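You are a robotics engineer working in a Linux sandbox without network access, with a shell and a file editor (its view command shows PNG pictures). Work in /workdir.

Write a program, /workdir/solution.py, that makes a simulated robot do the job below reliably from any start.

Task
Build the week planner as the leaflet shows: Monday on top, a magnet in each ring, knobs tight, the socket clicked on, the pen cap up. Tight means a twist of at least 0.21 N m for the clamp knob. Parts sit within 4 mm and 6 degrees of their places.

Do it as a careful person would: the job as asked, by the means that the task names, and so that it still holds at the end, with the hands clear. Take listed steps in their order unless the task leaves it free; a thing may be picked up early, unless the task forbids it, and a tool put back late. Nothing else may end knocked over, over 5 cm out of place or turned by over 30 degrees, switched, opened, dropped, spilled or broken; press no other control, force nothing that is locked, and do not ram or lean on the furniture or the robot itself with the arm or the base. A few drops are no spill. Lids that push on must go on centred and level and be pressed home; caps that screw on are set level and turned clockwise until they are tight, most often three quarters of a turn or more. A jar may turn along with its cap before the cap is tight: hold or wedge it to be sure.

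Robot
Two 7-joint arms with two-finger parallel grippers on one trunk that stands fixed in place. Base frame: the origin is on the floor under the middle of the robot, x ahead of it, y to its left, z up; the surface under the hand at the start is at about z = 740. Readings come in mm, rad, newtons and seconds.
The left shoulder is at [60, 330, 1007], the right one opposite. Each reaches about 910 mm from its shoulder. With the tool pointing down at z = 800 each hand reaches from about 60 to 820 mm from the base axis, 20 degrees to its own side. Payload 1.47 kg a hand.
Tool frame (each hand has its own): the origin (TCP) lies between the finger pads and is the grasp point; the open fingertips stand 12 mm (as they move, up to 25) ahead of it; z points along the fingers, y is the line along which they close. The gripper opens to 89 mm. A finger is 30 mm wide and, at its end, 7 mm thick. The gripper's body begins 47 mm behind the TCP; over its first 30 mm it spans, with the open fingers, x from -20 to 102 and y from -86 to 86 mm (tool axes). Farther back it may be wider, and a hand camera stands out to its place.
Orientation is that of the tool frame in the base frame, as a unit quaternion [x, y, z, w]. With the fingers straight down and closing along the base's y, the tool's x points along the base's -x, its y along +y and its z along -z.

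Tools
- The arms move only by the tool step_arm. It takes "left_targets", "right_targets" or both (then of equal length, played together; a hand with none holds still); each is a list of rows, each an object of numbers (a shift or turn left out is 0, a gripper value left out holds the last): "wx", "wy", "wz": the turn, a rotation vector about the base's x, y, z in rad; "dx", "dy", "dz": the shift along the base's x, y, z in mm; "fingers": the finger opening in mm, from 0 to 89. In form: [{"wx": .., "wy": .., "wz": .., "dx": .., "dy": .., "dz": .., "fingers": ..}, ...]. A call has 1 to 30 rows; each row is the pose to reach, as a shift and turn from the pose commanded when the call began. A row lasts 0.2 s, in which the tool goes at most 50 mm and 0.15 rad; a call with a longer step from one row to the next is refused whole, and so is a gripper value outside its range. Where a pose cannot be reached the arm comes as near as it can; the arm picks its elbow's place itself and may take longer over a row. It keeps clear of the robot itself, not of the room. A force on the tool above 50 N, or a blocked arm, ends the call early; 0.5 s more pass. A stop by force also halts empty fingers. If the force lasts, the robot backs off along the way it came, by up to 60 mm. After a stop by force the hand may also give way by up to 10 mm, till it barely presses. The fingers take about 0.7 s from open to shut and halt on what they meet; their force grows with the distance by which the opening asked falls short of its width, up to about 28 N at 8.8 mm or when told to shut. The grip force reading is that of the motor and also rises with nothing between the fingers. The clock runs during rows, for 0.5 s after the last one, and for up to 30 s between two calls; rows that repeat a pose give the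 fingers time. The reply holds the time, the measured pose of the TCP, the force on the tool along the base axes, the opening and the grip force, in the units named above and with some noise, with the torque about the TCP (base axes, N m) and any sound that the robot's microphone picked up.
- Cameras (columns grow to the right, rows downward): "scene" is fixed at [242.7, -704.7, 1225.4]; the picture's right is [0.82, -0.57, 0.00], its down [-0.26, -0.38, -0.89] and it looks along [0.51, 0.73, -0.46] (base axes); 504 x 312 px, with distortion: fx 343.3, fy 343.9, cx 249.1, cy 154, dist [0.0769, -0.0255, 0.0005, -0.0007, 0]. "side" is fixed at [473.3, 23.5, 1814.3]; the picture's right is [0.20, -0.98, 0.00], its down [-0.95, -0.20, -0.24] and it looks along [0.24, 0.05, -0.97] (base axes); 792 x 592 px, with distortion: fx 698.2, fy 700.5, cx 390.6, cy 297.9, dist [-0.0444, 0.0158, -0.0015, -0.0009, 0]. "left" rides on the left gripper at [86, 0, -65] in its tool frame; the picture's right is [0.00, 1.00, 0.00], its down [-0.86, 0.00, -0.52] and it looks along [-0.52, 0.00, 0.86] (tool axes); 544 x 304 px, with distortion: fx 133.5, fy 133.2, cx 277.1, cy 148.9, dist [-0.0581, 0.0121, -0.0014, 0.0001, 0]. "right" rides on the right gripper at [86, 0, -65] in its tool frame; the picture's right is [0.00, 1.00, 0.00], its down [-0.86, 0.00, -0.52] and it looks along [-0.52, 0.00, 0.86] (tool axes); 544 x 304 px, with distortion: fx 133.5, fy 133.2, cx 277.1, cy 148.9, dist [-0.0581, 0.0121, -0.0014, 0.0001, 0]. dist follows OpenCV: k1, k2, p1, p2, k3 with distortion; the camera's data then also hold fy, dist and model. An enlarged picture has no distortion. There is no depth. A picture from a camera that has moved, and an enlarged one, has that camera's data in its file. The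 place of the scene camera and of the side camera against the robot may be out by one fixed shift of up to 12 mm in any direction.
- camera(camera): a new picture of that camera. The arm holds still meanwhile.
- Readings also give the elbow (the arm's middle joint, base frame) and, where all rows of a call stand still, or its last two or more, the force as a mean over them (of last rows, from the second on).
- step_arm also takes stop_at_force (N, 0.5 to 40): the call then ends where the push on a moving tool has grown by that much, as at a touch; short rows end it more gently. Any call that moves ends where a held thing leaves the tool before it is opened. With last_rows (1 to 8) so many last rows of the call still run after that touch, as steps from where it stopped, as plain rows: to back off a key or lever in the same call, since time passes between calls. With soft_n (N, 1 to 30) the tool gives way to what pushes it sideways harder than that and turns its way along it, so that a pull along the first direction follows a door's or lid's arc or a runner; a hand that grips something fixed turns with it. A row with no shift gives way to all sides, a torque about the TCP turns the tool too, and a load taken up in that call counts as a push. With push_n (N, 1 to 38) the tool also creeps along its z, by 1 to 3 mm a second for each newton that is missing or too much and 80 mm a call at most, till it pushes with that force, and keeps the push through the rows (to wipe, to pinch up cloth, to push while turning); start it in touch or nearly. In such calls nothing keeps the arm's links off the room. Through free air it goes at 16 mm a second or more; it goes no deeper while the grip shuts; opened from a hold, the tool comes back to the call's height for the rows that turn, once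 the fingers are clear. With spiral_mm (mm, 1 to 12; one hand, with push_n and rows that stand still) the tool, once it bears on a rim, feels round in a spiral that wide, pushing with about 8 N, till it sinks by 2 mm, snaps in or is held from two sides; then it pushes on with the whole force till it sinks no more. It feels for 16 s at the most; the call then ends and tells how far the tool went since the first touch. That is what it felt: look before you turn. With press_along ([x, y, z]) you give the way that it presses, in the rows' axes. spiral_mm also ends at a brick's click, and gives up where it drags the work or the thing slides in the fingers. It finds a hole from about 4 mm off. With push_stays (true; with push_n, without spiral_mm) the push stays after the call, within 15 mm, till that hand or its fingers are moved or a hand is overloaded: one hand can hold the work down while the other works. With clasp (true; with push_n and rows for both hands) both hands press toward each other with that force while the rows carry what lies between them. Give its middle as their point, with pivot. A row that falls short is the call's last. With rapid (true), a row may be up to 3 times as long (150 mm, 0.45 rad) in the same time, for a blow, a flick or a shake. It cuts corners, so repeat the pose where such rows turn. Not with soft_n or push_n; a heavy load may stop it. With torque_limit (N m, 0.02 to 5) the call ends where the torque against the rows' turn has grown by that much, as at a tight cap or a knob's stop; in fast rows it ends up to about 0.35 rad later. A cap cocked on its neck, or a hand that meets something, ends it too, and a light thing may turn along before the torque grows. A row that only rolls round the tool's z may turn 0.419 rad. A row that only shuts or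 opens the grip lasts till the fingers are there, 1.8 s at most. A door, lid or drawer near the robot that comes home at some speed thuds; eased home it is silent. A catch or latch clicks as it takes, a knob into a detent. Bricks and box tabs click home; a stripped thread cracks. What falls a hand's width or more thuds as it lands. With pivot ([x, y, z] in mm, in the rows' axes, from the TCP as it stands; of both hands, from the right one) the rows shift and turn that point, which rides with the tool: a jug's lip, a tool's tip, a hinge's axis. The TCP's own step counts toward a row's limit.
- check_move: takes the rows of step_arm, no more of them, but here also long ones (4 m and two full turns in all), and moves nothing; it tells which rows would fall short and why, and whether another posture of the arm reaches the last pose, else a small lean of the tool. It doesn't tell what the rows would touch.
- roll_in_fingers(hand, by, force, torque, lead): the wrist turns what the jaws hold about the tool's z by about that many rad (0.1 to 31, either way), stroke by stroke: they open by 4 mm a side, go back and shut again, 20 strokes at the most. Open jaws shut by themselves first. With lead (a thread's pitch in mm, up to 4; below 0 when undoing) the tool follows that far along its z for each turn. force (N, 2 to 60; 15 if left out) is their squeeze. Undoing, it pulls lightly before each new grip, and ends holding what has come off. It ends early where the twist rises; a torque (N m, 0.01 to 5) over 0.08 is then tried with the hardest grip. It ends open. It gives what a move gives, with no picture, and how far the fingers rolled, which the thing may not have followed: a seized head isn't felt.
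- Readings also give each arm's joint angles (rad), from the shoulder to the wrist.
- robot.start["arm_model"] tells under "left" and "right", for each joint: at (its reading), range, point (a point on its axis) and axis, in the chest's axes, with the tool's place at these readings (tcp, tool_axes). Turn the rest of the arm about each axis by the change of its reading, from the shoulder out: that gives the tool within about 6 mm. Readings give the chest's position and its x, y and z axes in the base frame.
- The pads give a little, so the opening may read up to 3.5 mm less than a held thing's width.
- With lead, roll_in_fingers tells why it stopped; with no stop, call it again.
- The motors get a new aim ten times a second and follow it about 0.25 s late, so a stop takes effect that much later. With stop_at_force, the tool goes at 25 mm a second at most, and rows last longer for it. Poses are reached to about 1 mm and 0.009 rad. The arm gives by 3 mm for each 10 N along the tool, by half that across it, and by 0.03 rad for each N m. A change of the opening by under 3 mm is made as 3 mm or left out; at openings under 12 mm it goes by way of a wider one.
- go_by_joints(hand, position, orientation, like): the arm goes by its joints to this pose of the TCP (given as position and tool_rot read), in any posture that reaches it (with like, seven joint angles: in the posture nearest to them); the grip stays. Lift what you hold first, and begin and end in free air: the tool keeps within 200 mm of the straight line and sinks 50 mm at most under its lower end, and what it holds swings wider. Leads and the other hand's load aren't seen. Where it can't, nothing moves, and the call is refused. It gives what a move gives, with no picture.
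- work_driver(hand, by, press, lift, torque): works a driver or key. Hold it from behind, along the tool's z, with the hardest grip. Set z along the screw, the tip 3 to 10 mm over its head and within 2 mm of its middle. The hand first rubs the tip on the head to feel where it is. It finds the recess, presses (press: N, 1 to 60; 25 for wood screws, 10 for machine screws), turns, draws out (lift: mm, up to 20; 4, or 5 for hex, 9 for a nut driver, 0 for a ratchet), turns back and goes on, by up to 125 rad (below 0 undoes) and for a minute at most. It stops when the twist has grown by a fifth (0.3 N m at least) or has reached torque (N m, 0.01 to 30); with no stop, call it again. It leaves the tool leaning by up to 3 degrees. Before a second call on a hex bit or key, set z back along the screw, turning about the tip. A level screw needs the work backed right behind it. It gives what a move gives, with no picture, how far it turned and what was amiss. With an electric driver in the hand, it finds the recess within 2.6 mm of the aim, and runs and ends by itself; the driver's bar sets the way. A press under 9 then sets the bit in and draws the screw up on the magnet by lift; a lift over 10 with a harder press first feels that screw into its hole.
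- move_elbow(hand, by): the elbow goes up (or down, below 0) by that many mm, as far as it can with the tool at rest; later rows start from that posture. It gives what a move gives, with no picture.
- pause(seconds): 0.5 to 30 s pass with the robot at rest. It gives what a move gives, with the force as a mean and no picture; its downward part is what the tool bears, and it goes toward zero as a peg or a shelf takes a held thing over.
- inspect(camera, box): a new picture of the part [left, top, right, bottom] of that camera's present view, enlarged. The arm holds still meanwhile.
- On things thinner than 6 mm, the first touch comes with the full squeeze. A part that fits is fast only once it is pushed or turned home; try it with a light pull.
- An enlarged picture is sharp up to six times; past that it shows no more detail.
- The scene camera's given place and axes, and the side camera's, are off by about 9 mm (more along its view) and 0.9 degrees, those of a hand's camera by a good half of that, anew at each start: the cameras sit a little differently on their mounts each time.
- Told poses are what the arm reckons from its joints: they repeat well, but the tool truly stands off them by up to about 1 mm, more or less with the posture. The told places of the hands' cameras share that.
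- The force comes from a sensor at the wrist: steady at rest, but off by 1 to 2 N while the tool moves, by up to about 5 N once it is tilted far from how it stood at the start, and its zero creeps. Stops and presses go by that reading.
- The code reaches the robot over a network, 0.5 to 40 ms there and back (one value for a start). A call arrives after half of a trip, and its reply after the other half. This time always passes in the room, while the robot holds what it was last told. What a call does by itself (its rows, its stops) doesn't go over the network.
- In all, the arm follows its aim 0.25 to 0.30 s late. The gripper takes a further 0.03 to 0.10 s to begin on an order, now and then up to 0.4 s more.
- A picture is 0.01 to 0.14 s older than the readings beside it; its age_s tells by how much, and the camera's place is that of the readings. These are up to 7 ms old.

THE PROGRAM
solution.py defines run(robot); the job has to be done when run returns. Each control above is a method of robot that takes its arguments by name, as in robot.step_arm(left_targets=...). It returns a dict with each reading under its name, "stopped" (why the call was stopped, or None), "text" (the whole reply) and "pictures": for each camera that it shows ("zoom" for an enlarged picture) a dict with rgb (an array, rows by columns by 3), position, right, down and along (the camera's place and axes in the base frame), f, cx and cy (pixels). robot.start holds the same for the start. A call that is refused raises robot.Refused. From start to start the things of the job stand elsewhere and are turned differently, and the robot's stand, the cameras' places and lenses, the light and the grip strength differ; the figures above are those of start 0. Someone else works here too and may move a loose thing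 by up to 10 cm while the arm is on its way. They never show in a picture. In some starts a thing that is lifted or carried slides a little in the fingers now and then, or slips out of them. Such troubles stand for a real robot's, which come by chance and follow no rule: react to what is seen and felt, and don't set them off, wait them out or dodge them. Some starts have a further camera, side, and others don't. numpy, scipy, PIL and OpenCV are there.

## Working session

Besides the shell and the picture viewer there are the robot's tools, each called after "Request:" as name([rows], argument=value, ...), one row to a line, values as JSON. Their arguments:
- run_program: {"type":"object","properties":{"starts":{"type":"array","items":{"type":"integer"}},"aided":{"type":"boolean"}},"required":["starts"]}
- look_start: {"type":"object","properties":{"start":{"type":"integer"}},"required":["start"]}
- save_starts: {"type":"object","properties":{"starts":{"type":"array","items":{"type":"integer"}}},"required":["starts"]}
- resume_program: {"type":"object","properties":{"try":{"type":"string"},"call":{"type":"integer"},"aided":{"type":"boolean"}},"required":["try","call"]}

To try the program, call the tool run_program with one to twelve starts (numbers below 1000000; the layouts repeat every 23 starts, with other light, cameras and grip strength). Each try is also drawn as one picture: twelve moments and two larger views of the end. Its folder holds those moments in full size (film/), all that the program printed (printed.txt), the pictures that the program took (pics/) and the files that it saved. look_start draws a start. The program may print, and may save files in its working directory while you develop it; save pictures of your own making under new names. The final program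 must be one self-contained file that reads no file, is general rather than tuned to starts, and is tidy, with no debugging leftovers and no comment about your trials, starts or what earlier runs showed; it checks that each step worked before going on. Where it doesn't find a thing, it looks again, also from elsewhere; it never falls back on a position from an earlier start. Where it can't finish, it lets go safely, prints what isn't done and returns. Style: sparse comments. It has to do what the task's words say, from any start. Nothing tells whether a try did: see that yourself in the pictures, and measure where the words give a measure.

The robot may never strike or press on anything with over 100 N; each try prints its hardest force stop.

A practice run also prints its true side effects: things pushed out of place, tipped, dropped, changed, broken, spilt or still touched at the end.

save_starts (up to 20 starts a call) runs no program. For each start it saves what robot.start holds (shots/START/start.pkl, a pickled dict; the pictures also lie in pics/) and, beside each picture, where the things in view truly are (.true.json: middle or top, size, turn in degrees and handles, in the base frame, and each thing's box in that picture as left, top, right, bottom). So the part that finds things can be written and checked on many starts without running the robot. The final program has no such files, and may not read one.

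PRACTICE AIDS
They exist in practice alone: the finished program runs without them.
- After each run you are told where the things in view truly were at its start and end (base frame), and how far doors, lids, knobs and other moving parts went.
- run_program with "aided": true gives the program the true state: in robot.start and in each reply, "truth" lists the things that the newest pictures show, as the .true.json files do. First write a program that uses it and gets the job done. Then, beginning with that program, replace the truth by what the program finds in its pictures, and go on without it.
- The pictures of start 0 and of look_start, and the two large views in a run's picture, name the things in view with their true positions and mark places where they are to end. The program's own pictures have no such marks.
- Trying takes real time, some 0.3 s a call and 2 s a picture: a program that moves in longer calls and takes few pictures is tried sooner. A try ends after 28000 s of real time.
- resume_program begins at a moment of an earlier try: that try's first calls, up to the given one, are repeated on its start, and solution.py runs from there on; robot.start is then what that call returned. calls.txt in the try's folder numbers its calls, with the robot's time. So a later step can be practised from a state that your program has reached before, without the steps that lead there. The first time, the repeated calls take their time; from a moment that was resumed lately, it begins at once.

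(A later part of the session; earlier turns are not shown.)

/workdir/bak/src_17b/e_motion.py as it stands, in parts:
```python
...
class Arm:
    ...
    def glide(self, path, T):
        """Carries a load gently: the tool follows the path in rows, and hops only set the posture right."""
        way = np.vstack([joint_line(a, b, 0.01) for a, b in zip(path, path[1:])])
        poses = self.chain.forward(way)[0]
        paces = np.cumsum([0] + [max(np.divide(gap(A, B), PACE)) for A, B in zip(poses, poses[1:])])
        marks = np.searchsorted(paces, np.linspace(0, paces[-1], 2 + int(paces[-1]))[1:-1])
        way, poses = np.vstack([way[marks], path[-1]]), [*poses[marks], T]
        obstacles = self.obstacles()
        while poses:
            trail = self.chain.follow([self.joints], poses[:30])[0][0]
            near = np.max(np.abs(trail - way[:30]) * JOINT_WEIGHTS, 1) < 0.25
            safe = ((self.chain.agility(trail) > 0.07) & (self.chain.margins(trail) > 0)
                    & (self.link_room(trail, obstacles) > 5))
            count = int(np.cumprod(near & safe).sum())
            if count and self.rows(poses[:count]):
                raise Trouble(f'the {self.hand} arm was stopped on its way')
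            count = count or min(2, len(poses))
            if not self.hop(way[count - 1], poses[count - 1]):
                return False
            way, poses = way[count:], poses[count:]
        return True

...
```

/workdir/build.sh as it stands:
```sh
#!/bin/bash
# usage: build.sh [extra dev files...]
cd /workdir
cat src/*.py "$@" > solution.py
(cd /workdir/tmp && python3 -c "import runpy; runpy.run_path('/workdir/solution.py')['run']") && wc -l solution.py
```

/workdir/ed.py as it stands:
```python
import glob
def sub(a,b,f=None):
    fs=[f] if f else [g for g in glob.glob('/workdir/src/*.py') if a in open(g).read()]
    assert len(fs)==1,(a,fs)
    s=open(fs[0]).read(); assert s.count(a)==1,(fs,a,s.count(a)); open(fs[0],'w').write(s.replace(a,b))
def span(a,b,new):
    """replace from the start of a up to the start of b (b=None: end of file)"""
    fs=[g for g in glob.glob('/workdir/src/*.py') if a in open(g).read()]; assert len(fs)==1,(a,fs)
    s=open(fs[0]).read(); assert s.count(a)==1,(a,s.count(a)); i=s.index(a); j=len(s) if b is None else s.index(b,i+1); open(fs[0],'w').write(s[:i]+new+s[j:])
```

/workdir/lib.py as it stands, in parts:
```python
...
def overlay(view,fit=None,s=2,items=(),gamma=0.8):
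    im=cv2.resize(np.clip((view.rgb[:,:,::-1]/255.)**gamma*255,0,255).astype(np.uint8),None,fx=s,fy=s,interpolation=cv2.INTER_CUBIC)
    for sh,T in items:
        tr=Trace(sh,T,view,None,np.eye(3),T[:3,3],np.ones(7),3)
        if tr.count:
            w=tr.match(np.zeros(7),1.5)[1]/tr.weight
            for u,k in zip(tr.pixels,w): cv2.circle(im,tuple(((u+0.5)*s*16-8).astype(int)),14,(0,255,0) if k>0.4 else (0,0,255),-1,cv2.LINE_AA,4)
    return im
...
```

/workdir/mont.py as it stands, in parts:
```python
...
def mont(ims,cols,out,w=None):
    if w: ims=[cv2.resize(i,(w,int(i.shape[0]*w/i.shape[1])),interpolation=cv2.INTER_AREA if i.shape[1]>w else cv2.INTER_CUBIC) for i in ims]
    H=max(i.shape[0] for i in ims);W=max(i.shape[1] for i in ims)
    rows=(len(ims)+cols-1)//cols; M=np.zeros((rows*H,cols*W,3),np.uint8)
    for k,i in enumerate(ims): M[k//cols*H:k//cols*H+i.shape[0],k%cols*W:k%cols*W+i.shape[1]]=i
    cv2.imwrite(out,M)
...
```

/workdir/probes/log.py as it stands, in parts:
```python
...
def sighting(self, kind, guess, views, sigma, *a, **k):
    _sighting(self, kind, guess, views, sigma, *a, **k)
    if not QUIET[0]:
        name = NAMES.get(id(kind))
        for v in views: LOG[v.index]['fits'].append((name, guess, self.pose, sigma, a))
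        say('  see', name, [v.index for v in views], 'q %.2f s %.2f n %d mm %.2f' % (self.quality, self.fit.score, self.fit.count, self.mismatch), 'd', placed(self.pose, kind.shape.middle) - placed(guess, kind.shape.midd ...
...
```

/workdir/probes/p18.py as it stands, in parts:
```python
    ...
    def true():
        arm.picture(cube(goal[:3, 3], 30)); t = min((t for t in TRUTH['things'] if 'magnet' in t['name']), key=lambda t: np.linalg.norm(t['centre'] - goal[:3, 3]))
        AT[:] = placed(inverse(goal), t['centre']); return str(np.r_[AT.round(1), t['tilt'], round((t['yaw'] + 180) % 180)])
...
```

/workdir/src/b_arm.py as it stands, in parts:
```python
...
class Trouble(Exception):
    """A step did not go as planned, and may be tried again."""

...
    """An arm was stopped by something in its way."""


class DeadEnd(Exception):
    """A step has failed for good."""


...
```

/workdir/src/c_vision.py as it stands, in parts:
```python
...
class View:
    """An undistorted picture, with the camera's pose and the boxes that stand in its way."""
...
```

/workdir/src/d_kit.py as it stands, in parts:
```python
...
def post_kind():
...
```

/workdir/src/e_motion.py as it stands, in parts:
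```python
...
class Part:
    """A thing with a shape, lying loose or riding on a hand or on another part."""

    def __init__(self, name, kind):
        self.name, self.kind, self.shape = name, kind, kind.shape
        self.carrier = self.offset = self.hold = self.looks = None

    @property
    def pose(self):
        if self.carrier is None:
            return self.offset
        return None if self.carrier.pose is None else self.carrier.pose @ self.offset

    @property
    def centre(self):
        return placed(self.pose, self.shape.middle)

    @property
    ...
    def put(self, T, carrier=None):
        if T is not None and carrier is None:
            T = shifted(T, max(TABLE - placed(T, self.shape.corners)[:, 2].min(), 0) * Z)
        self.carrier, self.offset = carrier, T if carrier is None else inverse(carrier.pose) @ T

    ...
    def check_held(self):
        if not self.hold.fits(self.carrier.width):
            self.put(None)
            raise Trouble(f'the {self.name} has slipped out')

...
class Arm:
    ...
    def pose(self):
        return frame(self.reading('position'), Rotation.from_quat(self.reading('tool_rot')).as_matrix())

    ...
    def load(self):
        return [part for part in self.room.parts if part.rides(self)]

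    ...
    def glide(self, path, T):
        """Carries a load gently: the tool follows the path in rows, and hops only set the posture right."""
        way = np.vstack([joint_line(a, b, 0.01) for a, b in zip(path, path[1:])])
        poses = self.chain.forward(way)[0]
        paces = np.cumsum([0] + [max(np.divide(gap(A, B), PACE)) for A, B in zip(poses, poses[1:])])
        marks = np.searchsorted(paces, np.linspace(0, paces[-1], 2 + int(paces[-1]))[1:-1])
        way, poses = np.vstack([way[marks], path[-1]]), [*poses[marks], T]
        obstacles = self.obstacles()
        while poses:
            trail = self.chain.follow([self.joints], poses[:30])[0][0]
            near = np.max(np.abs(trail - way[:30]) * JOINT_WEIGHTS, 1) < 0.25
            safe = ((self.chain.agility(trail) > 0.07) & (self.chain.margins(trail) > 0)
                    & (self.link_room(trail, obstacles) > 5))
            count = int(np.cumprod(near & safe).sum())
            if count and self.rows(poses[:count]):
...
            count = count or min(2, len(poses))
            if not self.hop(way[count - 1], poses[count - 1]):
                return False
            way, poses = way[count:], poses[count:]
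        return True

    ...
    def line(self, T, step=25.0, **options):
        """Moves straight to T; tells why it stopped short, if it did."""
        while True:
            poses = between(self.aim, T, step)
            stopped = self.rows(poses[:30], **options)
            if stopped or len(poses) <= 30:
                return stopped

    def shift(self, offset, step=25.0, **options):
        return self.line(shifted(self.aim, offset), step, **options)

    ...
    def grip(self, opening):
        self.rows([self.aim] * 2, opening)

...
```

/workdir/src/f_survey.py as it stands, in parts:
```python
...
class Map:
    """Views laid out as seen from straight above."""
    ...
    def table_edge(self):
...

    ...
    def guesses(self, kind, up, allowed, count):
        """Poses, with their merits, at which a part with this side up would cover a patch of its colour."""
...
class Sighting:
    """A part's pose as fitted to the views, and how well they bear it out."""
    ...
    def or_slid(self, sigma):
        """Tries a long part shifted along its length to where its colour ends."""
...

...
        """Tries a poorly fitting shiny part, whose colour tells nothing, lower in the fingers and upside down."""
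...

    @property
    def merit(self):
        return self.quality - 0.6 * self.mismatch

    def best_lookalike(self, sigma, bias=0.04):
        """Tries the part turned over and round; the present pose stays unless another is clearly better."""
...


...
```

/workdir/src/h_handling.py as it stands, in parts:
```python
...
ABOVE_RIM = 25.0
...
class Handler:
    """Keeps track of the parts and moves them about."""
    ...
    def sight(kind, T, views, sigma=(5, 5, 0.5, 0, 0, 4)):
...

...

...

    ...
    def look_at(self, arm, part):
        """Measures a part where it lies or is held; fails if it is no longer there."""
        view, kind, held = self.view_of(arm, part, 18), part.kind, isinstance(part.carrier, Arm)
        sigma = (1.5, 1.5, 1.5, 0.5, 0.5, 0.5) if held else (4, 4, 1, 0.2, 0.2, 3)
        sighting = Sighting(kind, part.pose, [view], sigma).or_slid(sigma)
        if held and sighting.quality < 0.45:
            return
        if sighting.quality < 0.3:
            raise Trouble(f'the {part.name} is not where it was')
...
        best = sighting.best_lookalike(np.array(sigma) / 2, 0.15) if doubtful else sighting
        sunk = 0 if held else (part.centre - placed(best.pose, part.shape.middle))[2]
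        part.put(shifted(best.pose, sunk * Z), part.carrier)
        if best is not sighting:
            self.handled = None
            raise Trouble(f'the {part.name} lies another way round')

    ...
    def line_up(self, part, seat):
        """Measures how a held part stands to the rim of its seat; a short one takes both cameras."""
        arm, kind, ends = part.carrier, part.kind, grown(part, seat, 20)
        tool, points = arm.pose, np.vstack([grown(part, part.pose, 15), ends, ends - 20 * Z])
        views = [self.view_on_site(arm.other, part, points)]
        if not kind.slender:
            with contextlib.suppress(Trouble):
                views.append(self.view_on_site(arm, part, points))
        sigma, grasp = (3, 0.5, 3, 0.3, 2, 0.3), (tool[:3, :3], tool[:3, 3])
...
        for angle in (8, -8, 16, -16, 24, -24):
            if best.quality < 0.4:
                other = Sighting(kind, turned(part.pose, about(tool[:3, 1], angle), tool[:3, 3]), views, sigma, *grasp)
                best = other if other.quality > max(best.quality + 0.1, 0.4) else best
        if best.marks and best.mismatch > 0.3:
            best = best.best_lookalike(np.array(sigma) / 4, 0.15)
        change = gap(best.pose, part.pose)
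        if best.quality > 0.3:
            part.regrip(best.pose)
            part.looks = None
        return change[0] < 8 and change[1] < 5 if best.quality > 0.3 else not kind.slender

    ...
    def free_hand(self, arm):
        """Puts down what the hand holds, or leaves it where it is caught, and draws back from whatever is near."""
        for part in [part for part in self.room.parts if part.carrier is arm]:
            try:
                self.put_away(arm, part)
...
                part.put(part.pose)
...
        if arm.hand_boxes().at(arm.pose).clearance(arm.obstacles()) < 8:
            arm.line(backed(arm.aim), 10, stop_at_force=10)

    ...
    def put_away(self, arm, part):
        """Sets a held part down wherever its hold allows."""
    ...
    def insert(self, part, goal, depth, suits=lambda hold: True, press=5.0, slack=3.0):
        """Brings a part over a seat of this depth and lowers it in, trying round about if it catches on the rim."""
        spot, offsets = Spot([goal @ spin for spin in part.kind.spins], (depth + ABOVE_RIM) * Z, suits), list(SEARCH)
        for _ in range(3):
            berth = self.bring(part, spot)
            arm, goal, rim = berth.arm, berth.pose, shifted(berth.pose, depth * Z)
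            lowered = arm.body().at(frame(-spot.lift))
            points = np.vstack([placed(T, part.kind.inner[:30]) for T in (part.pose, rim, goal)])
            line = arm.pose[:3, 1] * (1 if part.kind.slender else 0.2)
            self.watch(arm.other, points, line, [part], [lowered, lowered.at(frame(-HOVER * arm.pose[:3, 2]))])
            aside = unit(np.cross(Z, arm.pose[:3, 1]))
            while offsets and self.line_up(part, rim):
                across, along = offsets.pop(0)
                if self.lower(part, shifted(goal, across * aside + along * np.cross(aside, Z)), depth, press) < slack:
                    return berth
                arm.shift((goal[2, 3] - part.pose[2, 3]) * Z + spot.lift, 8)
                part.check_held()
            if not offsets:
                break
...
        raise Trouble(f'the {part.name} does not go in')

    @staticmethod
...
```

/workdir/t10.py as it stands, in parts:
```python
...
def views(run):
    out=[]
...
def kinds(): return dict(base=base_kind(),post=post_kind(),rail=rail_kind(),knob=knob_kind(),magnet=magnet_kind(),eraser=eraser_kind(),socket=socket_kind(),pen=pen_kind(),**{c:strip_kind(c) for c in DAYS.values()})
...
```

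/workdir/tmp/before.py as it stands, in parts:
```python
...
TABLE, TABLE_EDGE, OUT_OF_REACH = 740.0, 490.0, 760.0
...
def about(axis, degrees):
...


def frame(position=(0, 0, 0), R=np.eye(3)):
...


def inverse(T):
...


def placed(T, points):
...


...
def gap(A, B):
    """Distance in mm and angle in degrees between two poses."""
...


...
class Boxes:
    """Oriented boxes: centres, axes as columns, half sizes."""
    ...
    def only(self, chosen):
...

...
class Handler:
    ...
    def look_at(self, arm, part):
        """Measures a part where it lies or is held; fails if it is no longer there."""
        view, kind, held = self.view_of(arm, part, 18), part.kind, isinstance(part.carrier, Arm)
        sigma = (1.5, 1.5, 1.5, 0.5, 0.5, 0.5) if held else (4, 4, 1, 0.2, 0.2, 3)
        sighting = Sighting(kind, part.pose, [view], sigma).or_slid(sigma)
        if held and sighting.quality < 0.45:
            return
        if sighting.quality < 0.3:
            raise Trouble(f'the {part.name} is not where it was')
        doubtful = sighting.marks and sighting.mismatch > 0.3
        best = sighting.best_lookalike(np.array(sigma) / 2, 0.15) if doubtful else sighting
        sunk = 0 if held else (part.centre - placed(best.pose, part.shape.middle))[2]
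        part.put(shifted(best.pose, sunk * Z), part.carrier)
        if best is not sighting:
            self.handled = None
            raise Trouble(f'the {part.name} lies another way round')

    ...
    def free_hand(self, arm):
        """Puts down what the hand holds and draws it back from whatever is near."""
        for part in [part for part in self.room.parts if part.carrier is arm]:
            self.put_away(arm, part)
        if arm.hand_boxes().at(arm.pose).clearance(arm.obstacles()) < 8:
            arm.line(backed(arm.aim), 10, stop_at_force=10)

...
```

```bash
cd /workdir && cat > tmp/e5.py <<'EOF'
from ed import *
sub("""    @property
    def merit(self):
""","""    def or_sunk(self, sigma):
        \"\"\"Tries a poorly fitting shiny part, whose colour tells nothing, lower in the fingers and upside down.\"\"\"
        changes = [frame(-drop * self.kind.long) for drop in range(7, 57, 7)] + self.kind.lookalikes[1::2]
        others = [Sighting(self.kind, self.pose @ change, self.views, sigma, *self.frame)
                  for change in changes if self.mirrors and self.quality < 0.6]
        other = max(others, key=lambda sighting: sighting.quality ** 2 * sighting.fit.count, default=self)
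        return other if other.quality > max(self.quality + 0.12, 0.58) else self

    @property
    def merit(self):
""")
sub("        best = Sighting(kind, part.pose, views, sigma, *grasp).or_slid(sigma)\n","        best = Sighting(kind, part.pose, views, sigma, *grasp).or_slid(sigma).or_sunk(sigma)\n")
sub("doubtful = sighting.marks and sighting.mismatch > 0.3\n","doubtful = sighting.marks and sighting.mismatch > (0.1 if kind.finish == 'shiny' else 0.3)\n")
sub("""class DeadEnd(Exception):""","""class Snag(Trouble):
    \"\"\"An arm was stopped by something in its way.\"\"\"


class DeadEnd(Exception):""")
s=open('src/e_motion.py').read().replace("raise Trouble(f'the {self.hand} arm was stopped on its way')","raise Snag(f'the {self.hand} arm was stopped on its way')"); open('src/e_motion.py','w').write(s)
sub("""        \"\"\"Puts down what the hand holds and draws it back from whatever is near.\"\"\"
        for part in [part for part in self.room.parts if part.carrier is arm]:
            self.put_away(arm, part)
""","""        \"\"\"Puts down what the hand holds, or leaves it where it is caught, and draws back from whatever is near.\"\"\"
        for part in [part for part in self.room.parts if part.carrier is arm]:
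            try:
                self.put_away(arm, part)
            except Snag:
                part.put(part.pose)
                arm.grip(min(arm.width + 20, 89))
""")
sub("""                break
        raise Trouble(f'the {part.name} does not go in')""","""                break
        arm.shift(ABOVE_RIM * Z, 8, stop_at_force=5)
        raise Trouble(f'the {part.name} does not go in')""")
EOF
python3 -c "import sys; sys.path.insert(0,'.'); exec(open('tmp/e5.py').read())"; cat lib.py | head -8 | cut -c1-160; cat > t72.py <<'EOF'
"""or_sunk and lookalike checks on logged post views"""
from t10 import *
K=kinds(); kind=K['post']
for run in sys.argv[1:]:
    for i,v in enumerate(views(run)):
        f=[x for x in v.p['fits'] if x[0]=='post' and x[3] is not None]
        if not f: continue
        name,g,T,sigma,a=f[0]; v.pose=v.p.get('pose2',v.pose); v.shade=v.p.get('shade',1)
        if sigma[0]==3:
            s0=Sighting(kind,g,[v],sigma,*a); s=s0.or_sunk(sigma)
            res=[]
            if s is s0:
                for d in (9,14,20,30,42):
                    r=Sighting(kind,s0.pose@frame(d*kind.long),[v],sigma,*a).or_sunk(sigma); res.append('%.0f/%.0f'%gap(r.pose,s0.pose))
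            print(run,i,'line q0 %.2f -> %.2f'%(s0.quality,s.quality),'CHANGED %.0f/%.0f'%gap(s.pose,s0.pose) if s is not s0 else '',*res,flush=True)
        elif sigma[0]==4 and sigma[2]==1:
            s0=Sighting(kind,g,[v],sigma,*a).or_slid(sigma)
            if s0.marks and 0.1<s0.mismatch<=0.3:
                s=s0.best_lookalike(np.array(sigma)/2,0.15); print(run,i,'look q0 %.2f mm %.2f -> %.2f %.2f'%(s0.quality,s0.mismatch,s.quality,s.mismatch),'FLIP %.0f/%.0f'%gap(s.pose,s0.pose) if s is not s0 else '',flush=True)
EOF
export OMP_NUM_THREADS=1 OPENBLAS_NUM_THREADS=1; ./build.sh; time (ls runs | grep -E "^(079_start6|076_)" | xargs -P2 -n1 timeout 250 python3 t72.py > tmp/t72.txt 2>&1); grep -E "CHANGED|FLIP" tmp/t72.txt; grep -c look tmp/t72.txt; grep line tmp/t72.txt | grep -v CHANGED | cut -d' ' -f5,9- | tr '\n' ';'
```

```text
import glob,pickle,sys,time
exec(''.join(open(f).read() for f in sorted(glob.glob('/workdir/src/*.py'))))
from mont import mont
np.set_printoptions(suppress=True,linewidth=200,precision=2)
def overlay(view,fit=None,s=2,items=(),gamma=0.8):
    im=cv2.resize(np.clip((view.rgb[:,:,::-1]/255.)**gamma*255,0,255).astype(np.uint8),None,fx=s,fy=s,interpolation=cv2.INTER_CUBIC)
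    for sh,T in items:
        tr=Trace(sh,T,view,None,np.eye(3),T[:3,3],np.ones(7),3)
2488 solution.py
076_start4011 74 look q0 0.85 mm 0.13 -> 0.93 0.00 FLIP 187/180
076_start4013 39 look q0 0.85 mm 0.16 -> 0.93 0.00 FLIP 187/180
076_start4018 56 look q0 0.78 mm 0.26 -> 0.86 0.00 FLIP 187/180
079_start6006 44 look q0 0.78 mm 0.27 -> 0.91 0.00 FLIP 187/180
079_start6006 48 line q0 0.51 -> 0.71 CHANGED 187/180
079_start6006 49 line q0 0.29 -> 0.66 CHANGED 186/178
079_start6007 43 line q0 0.39 -> 0.81 CHANGED 33/0
079_start6007 44 line q0 0.39 -> 0.83 CHANGED 33/0
079_start6007 45 line q0 0.40 -> 0.82 CHANGED 33/0
079_start6007 46 line q0 0.40 -> 0.82 CHANGED 33/0
079_start6007 47 line q0 0.40 -> 0.82 CHANGED 33/0
079_start6007 48 line q0 0.39 -> 0.82 CHANGED 33/0
079_start6007 49 line q0 0.40 -> 0.83 CHANGED 33/0
079_start6007 50 line q0 0.40 -> 0.80 CHANGED 33/0
13
0.72 0/0 0/0 0/0 0/0 0/0;0.69 0/0 0/0 0/0 0/0 0/0;0.74 1/0 0/0 0/0 0/0 0/0;0.71 1/0 1/0 1/0 1/0 0/0;0.73 1/0 0/0 0/0 0/0 0/0;0.64 0/0 0/0 0/0 0/0 0/0;0.74 2/0 0/0 0/0 0/0 0/0;0.67 0/0 0/0 0/0 0/0 0/0;0.66 0/0 0/0 0/0 0/0 0/0;0.79 0/0 14/0 0/0 0/0 0/0;0.77 0/0 0/0 0/0 0/0 0/0;0.79 0/0 16/0 0/0 0/0 0/0;0.64 3/0 12/0 3/0 2/0 3/0;0.58 0/0 16/0 25/0 0/0 0/0;0.73 0/0 0/0 0/0 0/0 0/0;0.68 1/0 1/0 1/0 1/0 1/0;0.67 1/0 1/0 1/0 1/0 1/0;0.75 1/0 0/0 0/0 0/0 0/0;0.59 1/0 1/0 1/0 1/0 1/0;0.63 3/0 0/0 0/0 0/0 0/0;0.72 0/0 0/0 0/0 0/0 0/0;0.71 0/0 0/0 0/0 0/0 0/0;0.71 0/0 0/0 0/0 0/0 0/0;0.71 7/0 0/0 0/0 0/0 0/0;0.73 10/0 0/0 0/0 0/0 0/0;0.76 0/0 0/0 0/0 0/0 0/0;0.70 1/0 0/0 0/0 0/0 0/0;0.77 2/0 0/0 0/0 0/0 0/0;0.76 2/0 0/0 0/0 0/0 0/0;0.77 1/0 0/0 0/0 0/0 0/0;0.77 1/0 0/0 0/0 0/0 0/0;0.72 0/0 0/0 0/0 0/0 0/0;0.73 1/0 0/0 0/0 0/0 0/0;0.63 0/0 0/0 0/0 0/0 0/0;0.73 0/0 0/0 0/0 0/0 0/0;0.70 0/0 1/0 1/0 1/0 1/0;0.76 0/0 0/0 0/0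 0/0 0/0;0.64 0/0 0/0 0/0 0/0 0/0;0.81 10/0 15/0 0/0 0/0 0/0;0.64 2/0 0/0 0/0 0/0 0/0;0.66 0/0 0/0 0/0 0/0 0/0;0.66 0/0 0/0 0/0 0/0 0/0;0.60 8/0 0/0 0/0 0/0 0/0;0.73 1/0 1/0 1/0 1/0 1/0;0.76 1/0 0/0 0/0 0/0 0/0;
real	1m14.008s
user	2m0.235s
sys	0m19.070s
```

```bash
cd /workdir && for x in "076_start4011 74" "076_start4013 39" "076_start4018 56"; do set -- $x; grep -A40 "see post \[$2\]" runs/$1/dev.txt | grep -E "see post \[$2\]|held|TROUBLE" | cut -c1-100 | awk '/see/{if(n++<1)print;next}{print}' | head -3; done; echo; for r in runs/079_start6*; do echo "$r: $(grep TROUBLE $r/dev.txt | sed 's/.*TROUBLE the //' | cut -c1-50| sort | uniq -c | sed 's/^ *//' | tr '\n' ';')"; done
```

```text
[320]   see post [74] q 0.85 s 0.85 n 177 mm 0.07 d [-0.88 -0.83  0.1 ] [-0.01 -0.08 -0.17]
[326]   held 22.0 true[-1.6  0.4 -0.4] y-98 t90
[375]   held 6.0 true[0.4 0.6 0.7] y-90 t0
[174]   see post [39] q 0.85 s 0.85 n 174 mm 0.08 d [-1.27 -0.39 -0.25] [-0.   -0.05  0.01]
[180]   held 22.0 true[ 1.3  0.7 -0. ] y-100 t90
[228]   held 5.9 true[-0.3 -0.7 -0.1] y-90 t0
[231]   see post [56] q 0.81 s 0.81 n 202 mm 0.31 d [-0.45 -0.51  0.87] [-0.01 -0.03  0.1 ]
[231] TROUBLE the post lies another way round
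[257]   held 22.0 true[ 0.3 -0.1 -0.2] y-93 t90

runs/079_start6001: 1 [305] TROUBLE go_by_joints was refused: it found n;1 magnet has fallen off;1 magnet is not where it was;1 post lies another way round;
runs/079_start6002: 1 [553] TROUBLE go_by_joints was refused: it found n;1 [558] TROUBLE go_by_joints was refused: it found n;1 magnet is not where it was;
runs/079_start6003: 1 left arm was stopped on its way;1 magnet is not where it was;1 right arm was stopped on its way;
runs/079_start6005: 1 [1439] TROUBLE go_by_joints was refused: it found ;1 [192] TROUBLE there is no way to bring the post to;1 [360] TROUBLE go_by_joints was refused: it found n;1 [382] TROUBLE go_by_joints was refused: it found n;1 [385] TROUBLE go_by_joints was refused: it found n;1 [386] TROUBLE go_by_joints was refused: it found n;1 fingers do not close on the post;2 right arm was stopped on its way;
runs/079_start6006: 1 fingers do not close on the magnet;3 post lies another way round;
runs/079_start6007: 14 left arm was stopped on its way;1 post does not go in;
runs/079_start6010: 1 [214] TROUBLE go_by_joints was refused: it found n;
runs/079_start6016: 1 magnet is not where it was;
runs/079_start6020: 2 right arm was stopped on its way;
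runs/079_start6021: 1 base has slipped out;1 head rail has slipped out;1 magnet is not where it was;1 right arm was stopped on its way;
```

```bash
cd /workdir && cat > t73.py <<'EOF'
from t10 import *
K=kinds(); kind=K['post']; ims=[]
for run,i in (('076_start4011',74),('076_start4018',56),('079_start6006',44)):
    v=views(run)[i]; name,g,T,sigma,a=v.p['fits'][0]; v.shade=v.p['shade']
    s0=Sighting(kind,g,[v],sigma,*a); s=s0.best_lookalike(np.array(sigma)/2,0.15)
    ims+=[overlay(v,items=[(kind.shape,x.pose)]) for x in (s0,s)]
mont(ims,2,'tmp/m.png',640)
EOF
python3 t73.py; grep -B3 -A1 "stopped on its way" runs/079_start{6003,6005,6020,6021}/dev.txt | cut -c10-230 | grep -E "~|TAKE|STEP"
```

```text
start6003/dev.txt-[430]   ~ step_arm stopped in row 7 (left hand): the held thing left the tool; the commanded pose is now the measured one
start6003/dev.txt-[919]   ~ go_by_joints stopped (right hand): the held thing left the tool; the commanded pose is now the measured one
start6005/dev.txt-[1298]   ~ go_by_joints stopped (right hand): the held thing left the tool; the commanded pose is now the measured one
start6005/dev.txt-[1388]   ~ step_arm stopped in row 5 (right hand): the held thing left the tool; the commanded pose is now the measured one
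start6020/dev.txt-[78]   ~ step_arm stopped in row 2 (right hand): the held thing left the tool; the commanded pose is now the measured one
start6020/dev.txt-[79]   ~ go_by_joints stopped (right hand): the held thing left the tool; the commanded pose is now the measured one
start6021/dev.txt-[1158]   ~ step_arm stopped in row 7 (right hand): the held thing left the tool; the commanded pose is now the measured one
```

View /workdir/tmp/m.png

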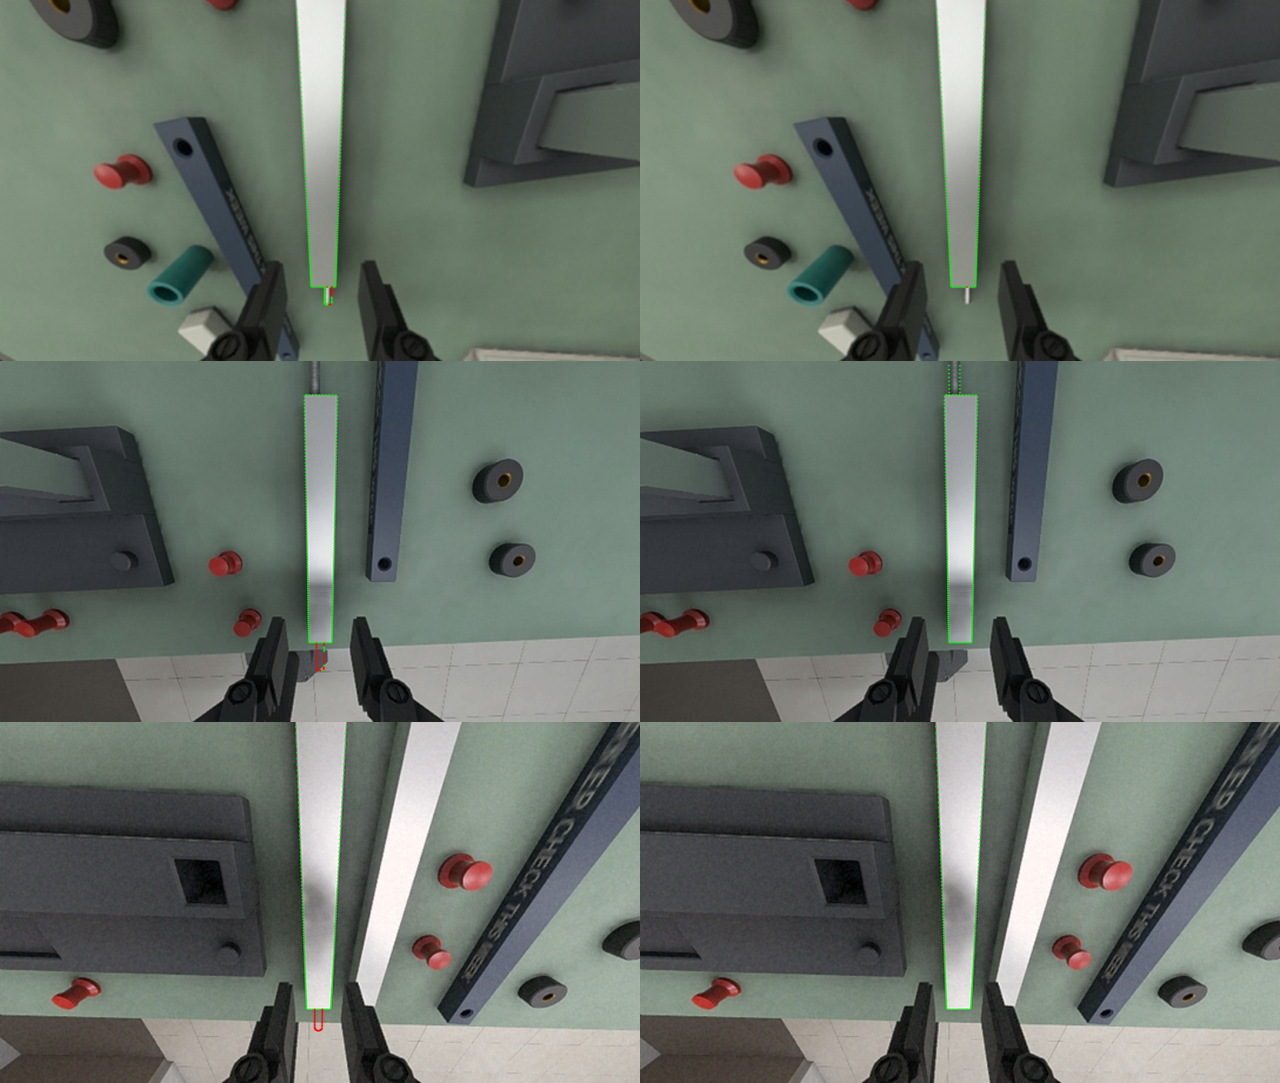

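```bash
cd /workdir && cat > tmp/e6.py <<'EOF'
from ed import *
sub("doubtful = sighting.marks and sighting.mismatch > (0.1 if kind.finish == 'shiny' else 0.3)\n","doubtful = sighting.marks and sighting.mismatch > 0.3\n")
sub("            except Snag:\n","            except Snag:\n                part.check_held()\n")
EOF
python3 -c "import sys; sys.path.insert(0,'.'); exec(open('tmp/e6.py').read())"; cat > t74.py <<'EOF'
"""first-survey post fits against the truth"""
from t10 import *
import json
K=kinds(); kind=K['post']
for run in sys.argv[1:]:
    V=views(run); line=[l for l in open(f'runs/{run}/dev.txt') if '] found' in l][0]; a,b=map(int,line.split()[2:4]); V=V[a:b+1]
    lay=int(run.split('start')[1])%23
    t=json.load(open((glob.glob(f'shots/{lay}/pics/*scene.true.json')+glob.glob(f'shots/{lay}/*.true.json'))[0])); t=t['things'] if isinstance(t,dict) else t
    truth=[np.array(x['centre']) for x in t if 'post' in x['name']]
    chart=Map(V); edge=chart.table_edge(); allowed=np.broadcast_to((chart.XS>edge)[:,None]&(chart.XS<900)[:,None]&(chart.YS<0)&(chart.YS>-600),(len(chart.XS),len(chart.YS)))
    for merit,T in chart.guesses(kind,kind.ups[0],allowed,2):
        s=Handler.sight(kind,T,V); sigma=(4,4,0.3,0,0,2)
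        pose=min((s.pose@f for f in kind.lookalikes),key=lambda T:gap(T,frame(R=about(Z,-90)))[1])
        s1=Sighting(kind,pose,s.views,sigma); s2=s1.best_lookalike(sigma); s3=s2.best_lookalike(sigma)
        def d(x):
            c=placed(x.pose,kind.shape.middle); e=min(((p-c) for p in truth),key=np.linalg.norm); return 'e%4.0f z%+.0f x%+.0f%+.0f q%.2f m%.2f |'%(e[0],x.pose[0,2],x.pose[1,0],x.pose[2,0],x.quality,x.mismatch)
        print(run[4:],*map(d,(s,s1,s2,s3)),flush=True)
EOF
export OMP_NUM_THREADS=1 OPENBLAS_NUM_THREADS=1; ls runs | grep -E "^(079_start6|076_start40)" | xargs -P2 -n1 timeout 250 python3 t74.py 2>&1 | tail -40
```

```text
start4008 e   7 z+1 x+1-0 q0.07 m0.93 | e   7 z+1 x-1+0 q0.00 m0.00 | e   7 z+1 x-1+0 q0.00 m0.00 | e   7 z+1 x-1+0 q0.00 m0.00 |
start4005 e   1 z+1 x+1-0 q0.09 m0.97 | e   3 z-1 x-1+0 q0.03 m0.96 | e   1 z+1 x+0+1 q0.13 m0.42 | e   1 z+1 x-1+0 q0.21 m0.01 |
start4008 e  35 z+1 x+1+0 q0.09 m1.00 | e  35 z-1 x-1-0 q0.10 m0.50 | e   1 z+1 x-1-0 q0.13 m0.01 | e   1 z+1 x-1-0 q0.13 m0.01 |
start4005 e  -0 z+1 x+1+0 q0.03 m0.00 | e   4 z-1 x-1-0 q0.14 m0.68 | e   5 z+1 x+1+0 q0.01 m0.00 | e   5 z+1 x+1+0 q0.01 m0.00 |
start4010 e   0 z+1 x+1+0 q0.14 m0.92 | e   0 z+1 x-1-0 q0.24 m0.00 | e   0 z+1 x-1-0 q0.24 m0.00 | e   0 z+1 x-1-0 q0.24 m0.00 |
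start4009 e  -0 z+1 x+1+0 q0.11 m0.97 | e   1 z-1 x-1+0 q0.01 m0.97 | e  -1 z+1 x-1+0 q0.00 m0.01 | e  -1 z+1 x-1+0 q0.00 m0.01 |
start4010 e   1 z+1 x+1+0 q0.09 m0.86 | e   2 z-1 x-1-0 q0.06 m0.75 | e   2 z+1 x+1+0 q0.02 m0.01 | e   2 z+1 x+1+0 q0.02 m0.01 |
start4009 e  24 z+1 x+1+0 q0.05 m0.95 | e  32 z-1 x-1-0 q0.07 m0.50 | e  -2 z+1 x-1-0 q0.14 m0.00 | e  -2 z+1 x-1-0 q0.14 m0.00 |
start4011 e  -1 z+1 x+1+0 q0.12 m0.99 | e  -1 z+1 x-1-0 q0.21 m0.15 | e  -1 z+1 x-1-0 q0.21 m0.15 | e  -1 z+1 x-1-0 q0.21 m0.15 |
start4013 e   8 z+1 x+1-0 q0.01 m0.87 | e   1 z+1 x-1+0 q0.24 m0.02 | e   1 z+1 x-1+0 q0.24 m0.02 | e   1 z+1 x-1+0 q0.24 m0.02 |
start4011 e  -1 z+1 x+1+0 q0.07 m0.02 | e  -1 z+1 x-1-0 q0.21 m0.00 | e  -1 z+1 x-1-0 q0.21 m0.00 | e  -1 z+1 x-1-0 q0.21 m0.00 |
start4013 e   4 z+1 x+1+0 q0.11 m0.97 | e  -0 z+1 x-1+0 q0.03 m0.63 | e   4 z+1 x+0-1 q0.08 m0.18 | e   2 z+1 x-1-0 q0.05 m0.00 |
start4016 e   7 z+1 x+1-0 q0.07 m0.95 | e   4 z-1 x-1+0 q0.03 m1.00 | e   2 z+1 x-1-0 q0.00 m0.02 | e   2 z+1 x-1-0 q0.00 m0.02 |
start4017 e   0 z+1 x+1-0 q0.08 m0.86 | e   1 z-1 x-1+0 q0.12 m0.70 | e  -1 z+1 x+0+1 q0.03 m0.48 | e  -0 z+1 x-1+0 q0.08 m0.02 |
start4016 e   8 z+1 x+1+0 q0.04 m0.55 | e   8 z-1 x-1+0 q0.08 m0.67 | e   8 z+1 x-1+0 q0.10 m0.01 | e   8 z+1 x-1+0 q0.10 m0.01 |
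start4017 e   2 z+1 x+1-0 q0.06 m0.87 | e   2 z-1 x-1+0 q0.00 m1.00 | e   2 z+1 x-1+0 q0.06 m0.03 | e   2 z+1 x-1+0 q0.06 m0.03 |
start4018 e   4 z+1 x+1+0 q0.09 m0.19 | e   5 z+1 x-1-0 q0.08 m0.02 | e   5 z+1 x-1-0 q0.08 m0.02 | e   5 z+1 x-1-0 q0.08 m0.02 |
start4018 e  32 z+1 x+1-0 q0.08 m0.30 | e  33 z-1 x-1+0 q0.11 m0.30 | e  -1 z+1 x-1+0 q0.08 m0.01 | e  -1 z+1 x-1+0 q0.08 m0.01 |
start6001 e   9 z+1 x+1-0 q0.07 m0.94 | e   8 z-1 x-1+0 q0.06 m0.60 | e -33 z+1 x-0-1 q0.15 m0.31 | e -33 z+1 x-0-1 q0.15 m0.31 |
start6001 e   3 z+1 x+1-0 q0.04 m0.08 | e   7 z-1 x-1-0 q0.08 m0.75 | e   4 z+1 x-1-0 q0.10 m0.07 | e   4 z+1 x-1-0 q0.10 m0.07 |
start6002 e   0 z+1 x+1+0 q0.14 m0.92 | e   0 z+1 x-1-0 q0.19 m0.00 | e   0 z+1 x-1-0 q0.19 m0.00 | e   0 z+1 x-1-0 q0.19 m0.00 |
start6002 e  -0 z+1 x+1+0 q0.05 m0.62 | e   2 z-1 x-1+0 q0.17 m0.74 | e   1 z+1 x-1+0 q0.17 m0.02 | e   1 z+1 x-1+0 q0.17 m0.02 |
start6003 e  19 z+1 x+1-0 q0.23 m0.63 | e  33 z-1 x-1+0 q0.30 m0.50 | e   0 z+1 x-1+0 q0.59 m0.16 | e   0 z+1 x-1+0 q0.59 m0.16 |
start6003 e   4 z+1 x+1+0 q0.08 m0.98 | e   6 z-1 x-1-0 q0.01 m0.64 | e  -0 z+1 x-1-0 q0.05 m0.02 | e  -0 z+1 x-1-0 q0.05 m0.02 |
start6005 e   6 z+1 x+1-0 q0.01 m0.84 | e   0 z+1 x-1-0 q0.00 m0.00 | e  -0 z+1 x+1+0 q0.06 m0.00 | e  -0 z+1 x+1+0 q0.06 m0.00 |
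start6005 e  -0 z+1 x+1+0 q0.14 m0.96 | e  -0 z+1 x-1+0 q0.09 m0.02 | e  -0 z+1 x-1+0 q0.09 m0.02 | e  -0 z+1 x-1+0 q0.09 m0.02 |
start6006 e   1 z+1 x+1-0 q0.09 m0.96 | e   4 z-1 x-1+0 q0.04 m0.91 | e   3 z+1 x-0-1 q0.14 m0.18 | e   1 z+1 x-1+0 q0.24 m0.00 |
start6006 e  25 z+1 x+1-0 q0.02 m0.30 | e  24 z+1 x-1+0 q0.02 m0.30 | e  34 z-1 x+1-0 q0.19 m0.00 | e  34 z-1 x+1-0 q0.19 m0.00 |
start6007 e  -0 z+1 x+1+0 q0.13 m0.94 | e  -0 z+1 x-1-0 q0.24 m0.00 | e  -0 z+1 x-1-0 q0.24 m0.00 | e  -0 z+1 x-1-0 q0.24 m0.00 |
start6007 e  -0 z+1 x+1-0 q0.08 m0.94 | e  -0 z+1 x-1+0 q0.00 m0.00 | e  -0 z+1 x-1+0 q0.00 m0.00 | e  -0 z+1 x-1+0 q0.00 m0.00 |
start6010 e   2 z+1 x+1-0 q0.02 m0.16 | e  -2 z+1 x-1-0 q0.06 m0.06 | e  -2 z+1 x-1-0 q0.06 m0.06 | e  -2 z+1 x-1-0 q0.06 m0.06 |
start6016 e   3 z+1 x+1+0 q0.12 m0.94 | e   0 z+1 x-1-0 q0.24 m0.02 | e   0 z+1 x-1-0 q0.24 m0.02 | e   0 z+1 x-1-0 q0.24 m0.02 |
start6010 e   1 z+1 x+1+0 q0.15 m0.92 | e   0 z+1 x-1+0 q0.15 m0.03 | e   0 z+1 x-1+0 q0.15 m0.03 | e   0 z+1 x-1+0 q0.15 m0.03 |
start6016 e   1 z+1 x+1+0 q0.15 m0.96 | e   1 z-1 x-1+0 q0.05 m0.77 | e   0 z+1 x+0-1 q0.10 m0.25 | e   0 z+1 x-1-0 q0.24 m0.00 |
start6020 e  -2 z+1 x+1+0 q0.13 m0.91 | e  -2 z+1 x-1-0 q0.09 m0.03 | e  -2 z+1 x-1-0 q0.09 m0.03 | e  -2 z+1 x-1-0 q0.09 m0.03 |
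start6021 e  12 z+1 x+1-0 q0.07 m0.81 | e  12 z-1 x-1+0 q0.00 m0.98 | e  12 z+1 x-1+0 q0.02 m0.00 | e  12 z+1 x-1+0 q0.02 m0.00 |
start6020 e  -1 z+1 x+1-0 q0.04 m0.93 | e  -1 z+1 x-1-0 q0.15 m0.02 | e  -1 z+1 x-1-0 q0.15 m0.02 | e  -1 z+1 x-1-0 q0.15 m0.02 |
start6021 e   1 z+1 x+1-0 q0.02 m0.02 | e   1 z+1 x-1+0 q0.04 m0.95 | e  35 z-1 x+1-0 q0.09 m0.00 | e  35 z-1 x+1-0 q0.09 m0.00 |
```

```bash
cd /workdir && grep -n "def __init__" -A2 src/a_geometry.py | head -4; sed -i 's/V=V\[a:b+1\]$/V=V[a:b+1]\n    for v in V: v.blockers=v.blockers.only(v.blockers.centres[:,2]>TABLE+70)/' t74.py; export OMP_NUM_THREADS=1 OPENBLAS_NUM_THREADS=1; ls runs | grep -E "^(079_start6|076_start40|075_)" | xargs -P2 -n1 timeout 250 python3 t74.py > tmp/t74.txt 2>&1; wc -l tmp/t74.txt; awk -F'|' '{a=substr($3,1,17); b=substr($4,1,17); if(a!=b || b !~ /z\+1 x-1/) print}' tmp/t74.txt
```

```text
84:    def __init__(self, spacing=2.0):
85-        self.spacing, self.rows, self.solids, self.hulls = spacing, [], [], []
86-
--
62 tmp/t74.txt
start12 e   2 z+1 x+1-0 q0.37 m0.80 | e   2 z-1 x-1+0 q0.30 m0.81 | e   2 z+1 x-1+0 q0.41 m0.06 | e  35 z-1 x+0-1 q0.58 m0.09 |
start13 e   0 z+1 x+1+0 q0.45 m0.51 | e   1 z-1 x-1-0 q0.34 m0.52 | e   0 z+1 x+0-1 q0.55 m0.19 | e   0 z+1 x+0-1 q0.55 m0.19 |
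start2020 e  -1 z+1 x+1-0 q0.37 m0.83 | e   2 z-1 x-1+0 q0.34 m0.76 | e  -1 z+1 x-1+0 q0.45 m0.06 | e  32 z-1 x-0-1 q0.57 m0.15 |
start2020 e  -0 z+1 x+1+0 q0.42 m0.77 | e   2 z-1 x-1-0 q0.36 m0.49 | e  -0 z+1 x-1-0 q0.48 m0.02 | e  33 z-1 x+0-1 q0.56 m0.05 |
start3010 e  -1 z+1 x+1+0 q0.39 m0.89 | e   5 z-1 x-1-0 q0.33 m0.72 | e  -0 z+1 x-1-0 q0.47 m0.02 | e  33 z-1 x+0-1 q0.62 m0.10 |
start3000 e   2 z+1 x+1+0 q0.38 m0.91 | e   7 z-1 x-1-0 q0.33 m0.69 | e   2 z+1 x-1-0 q0.46 m0.02 | e  35 z-1 x+0-1 q0.62 m0.10 |
start5 e   0 z+1 x+1-0 q0.45 m0.67 | e   3 z-1 x-1+0 q0.37 m0.61 | e   0 z+1 x-1+0 q0.50 m0.05 | e  34 z-1 x-0-1 q0.59 m0.09 |
start5 e  -0 z+1 x+1-0 q0.41 m0.94 | e   3 z-1 x-1+0 q0.33 m0.78 | e  -0 z+1 x-1+0 q0.43 m0.01 | e  33 z-1 x-0-1 q0.57 m0.05 |
start4008 e   0 z+1 x+1+0 q0.38 m0.87 | e   5 z-1 x-1-0 q0.33 m0.77 | e   0 z+1 x-1-0 q0.44 m0.03 | e  34 z-1 x+0-1 q0.61 m0.10 |
start4005 e  -0 z+1 x+1+0 q0.40 m0.96 | e   4 z-1 x-1-0 q0.35 m0.68 | e  -0 z+1 x-1-0 q0.44 m0.00 | e  33 z-1 x+0-1 q0.59 m0.07 |
start4009 e  30 z+1 x+1-0 q0.43 m0.60 | e  29 z+1 x-1-0 q0.34 m0.60 | e  32 z-1 x+1+0 q0.54 m0.25 | e  -2 z+1 x-1-0 q0.45 m0.01 |
start4010 e  -0 z+1 x+1+0 q0.40 m0.92 | e   4 z-1 x-1-0 q0.36 m0.73 | e   1 z+1 x-1-0 q0.44 m0.01 | e  35 z-1 x+0-1 q0.56 m0.08 |
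start4013 e   1 z+1 x+1+0 q0.48 m0.72 | e   5 z-1 x-1-0 q0.41 m0.61 | e   1 z+1 x-1-0 q0.54 m0.01 | e  34 z-1 x+0-1 q0.64 m0.08 |
start4016 e   2 z+1 x+1-0 q0.38 m0.88 | e   3 z-1 x-1+0 q0.32 m0.77 | e   2 z+1 x-1+0 q0.43 m0.04 | e  35 z-1 x-0-1 q0.59 m0.14 |
start4017 e  -1 z+1 x+1+0 q0.40 m0.63 | e   2 z-1 x-1-0 q0.30 m0.67 | e  -1 z+1 x-1-0 q0.42 m0.02 | e  32 z-1 x-0-1 q0.54 m0.06 |
start4017 e  -1 z+1 x+1-0 q0.37 m0.83 | e   4 z-1 x-1+0 q0.33 m0.73 | e  -1 z+1 x-1+0 q0.44 m0.06 | e  32 z-1 x-0-1 q0.60 m0.12 |
start4018 e  -1 z+1 x+1+0 q0.37 m0.94 | e  -1 z+1 x-1-0 q0.41 m0.03 | e  32 z-1 x+0-1 q0.57 m0.11 | e  32 z-1 x+0-1 q0.57 m0.11 |
start4018 e  32 z+1 x+1-0 q0.40 m0.34 | e  32 z+1 x-1+0 q0.39 m0.62 | e  33 z-1 x-0-1 q0.59 m0.09 | e  33 z-1 x-0-1 q0.59 m0.09 |
start6001 e   1 z+1 x+1+0 q0.39 m0.91 | e   1 z+1 x-1-0 q0.47 m0.04 | e  35 z-1 x+0-1 q0.58 m0.12 | e  35 z-1 x+0-1 q0.58 m0.12 |
start6006 e  32 z+1 x+1+0 q0.34 m0.47 | e  34 z-1 x-1-0 q0.47 m0.37 | e  34 z-1 x+0-1 q0.55 m0.07 | e  34 z-1 x+0-1 q0.55 m0.07 |
start6021 e  -1 z+1 x+1-0 q0.39 m0.88 | e   4 z-1 x-1+0 q0.36 m0.73 | e  -0 z+1 x-1+0 q0.49 m0.03 | e  33 z-1 x-0-1 q0.60 m0.10 |
start6021 e   1 z+1 x+1+0 q0.39 m0.79 | e   4 z-1 x-1-0 q0.35 m0.48 | e   1 z+1 x-1-0 q0.46 m0.04 | e  34 z-1 x+0-1 q0.55 m0.05 |
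```

```bash
cd /workdir && grep -n "POST_BODY.*=" src/d_kit.py | head -2; cat > t75.py <<'EOF'
"""collect post views with the true pose"""
from t10 import *
import json
K=kinds(); kind=K['post']; out=[]
for run in sys.argv[1:]:
    V=views(run); line=[l for l in open(f'runs/{run}/dev.txt') if '] found' in l][0]; a,b=map(int,line.split()[2:4]); S=V[a:b+1]
    for v in S: v.blockers=v.blockers.only(v.blockers.centres[:,2]>TABLE+70)
    lay=int(run.split('start')[1])%23
    t=json.load(open((glob.glob(f'shots/{lay}/pics/*scene.true.json')+glob.glob(f'shots/{lay}/*.true.json'))[0])); t=t['things'] if isinstance(t,dict) else t
    for x in [x for x in t if 'post' in x['name']]:
        R=about(Z,x['yaw']+90)@np.c_[-Y,-Z,X]; T=frame(x['centre']-R@kind.shape.middle,R)
        s=Handler.sight(kind,T,S); out.append((run,'survey',s.pose,s.views))
        for i,v in enumerate(V):
            f=[x for x in v.p['fits'] if x[0]=='post' and x[3] is not None]
            if f and f[0][3][0]==4 and f[0][3][2]==1 and np.all(np.abs(placed(inverse(T),placed(f[0][1],kind.shape.middle))-kind.shape.middle)<(6,6,40)):
                v.shade=v.p['shade']; out.append((run,'look',Sighting(kind,T,[v],(4,4,1,.2,.2,3)).pose,[v])); break
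pickle.dump([(r,t,T,[(dict(rgb=v.rgb,f=v.f,cx=v.centre[0],cy=v.centre[1]),v.pose,v.white,vars(v.blockers),v.shade) for v in vs]) for r,t,T,vs in out],open('tmp/posts.pkl','wb')); print(len(out))
EOF
cat > t76.py <<'EOF'
from t10 import *
kind=post_kind(); D=pickle.load(open('tmp/posts.pkl','rb')); want=sys.argv[1]; leads=[]
for run,tag,T,vs in D:
    if tag!=want: continue
    V=[]
    for p,pose,white,b,shade in vs: v=View(p,pose,white); v.blockers=Boxes(**b); v.shade=shade; V.append(v)
    sigma=(4,4,.3,0,0,2) if tag=='survey' else (2,2,.5,.1,.1,1.5)
    S=[Sighting(kind,T@f,V,sigma) for f in kind.lookalikes]
    roll=max(S[i].merit for i in (2,4,6)); end=max(S[i].merit for i in (1,3,5,7,8,9,10,11)); e=max((S[i] for i in (1,3,5,7,8,9,10,11)),key=lambda s:s.merit)
    leads.append((S[0].merit-roll,S[0].merit-end,S[0].mismatch,e.mismatch if e.marks else 0))
L=np.array(leads); print(want,len(L),'roll lead',np.sort(L[:,0])[:8],'\n end lead',np.sort(L[:,1])[:12],'neg',(L[:,1]<0).sum(),'\n true mm',np.sort(L[:,2])[-8:],'wrong-end mm<=0.3:',(L[:,3]<=0.3).sum())
EOF
export OMP_NUM_THREADS=1 OPENBLAS_NUM_THREADS=1; time python3 t75.py $(ls runs | grep -E "^(079_start6|076_start40|075_start[23]0)"); time (python3 t76.py survey & python3 t76.py look; wait)
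```

```text
7:POST_FOOT, POST_BODY, POST_LENGTH, STRIP_HEIGHT = 6.0, 187.0, 221.0, 30.0
103
look 51 roll lead [-0.    0.    0.01  0.01  0.01  0.02  0.03  0.05] 
 end lead [-0.17 -0.16 -0.13 -0.12 -0.11 -0.01 -0.    0.01  0.04  0.07  0.07  0.08] neg 7 
 true mm [0.03 0.09 0.1  0.11 0.13 0.15 0.16 0.33] wrong-end mm<=0.3: 21
survey 52 roll lead [0.05 0.06 0.08 0.12 0.12 0.13 0.13 0.15] 
 end lead [-0.14 -0.14 -0.13 -0.12 -0.12 -0.11 -0.11 -0.1  -0.1  -0.1  -0.1  -0.09] neg 20 
 true mm [0.05 0.05 0.05 0.05 0.05 0.06 0.06 0.08] wrong-end mm<=0.3: 37
real	0m18.567s
user	0m14.002s
sys	0m4.392s

real	0m26.078s
user	0m41.547s
sys	0m0.438s
```

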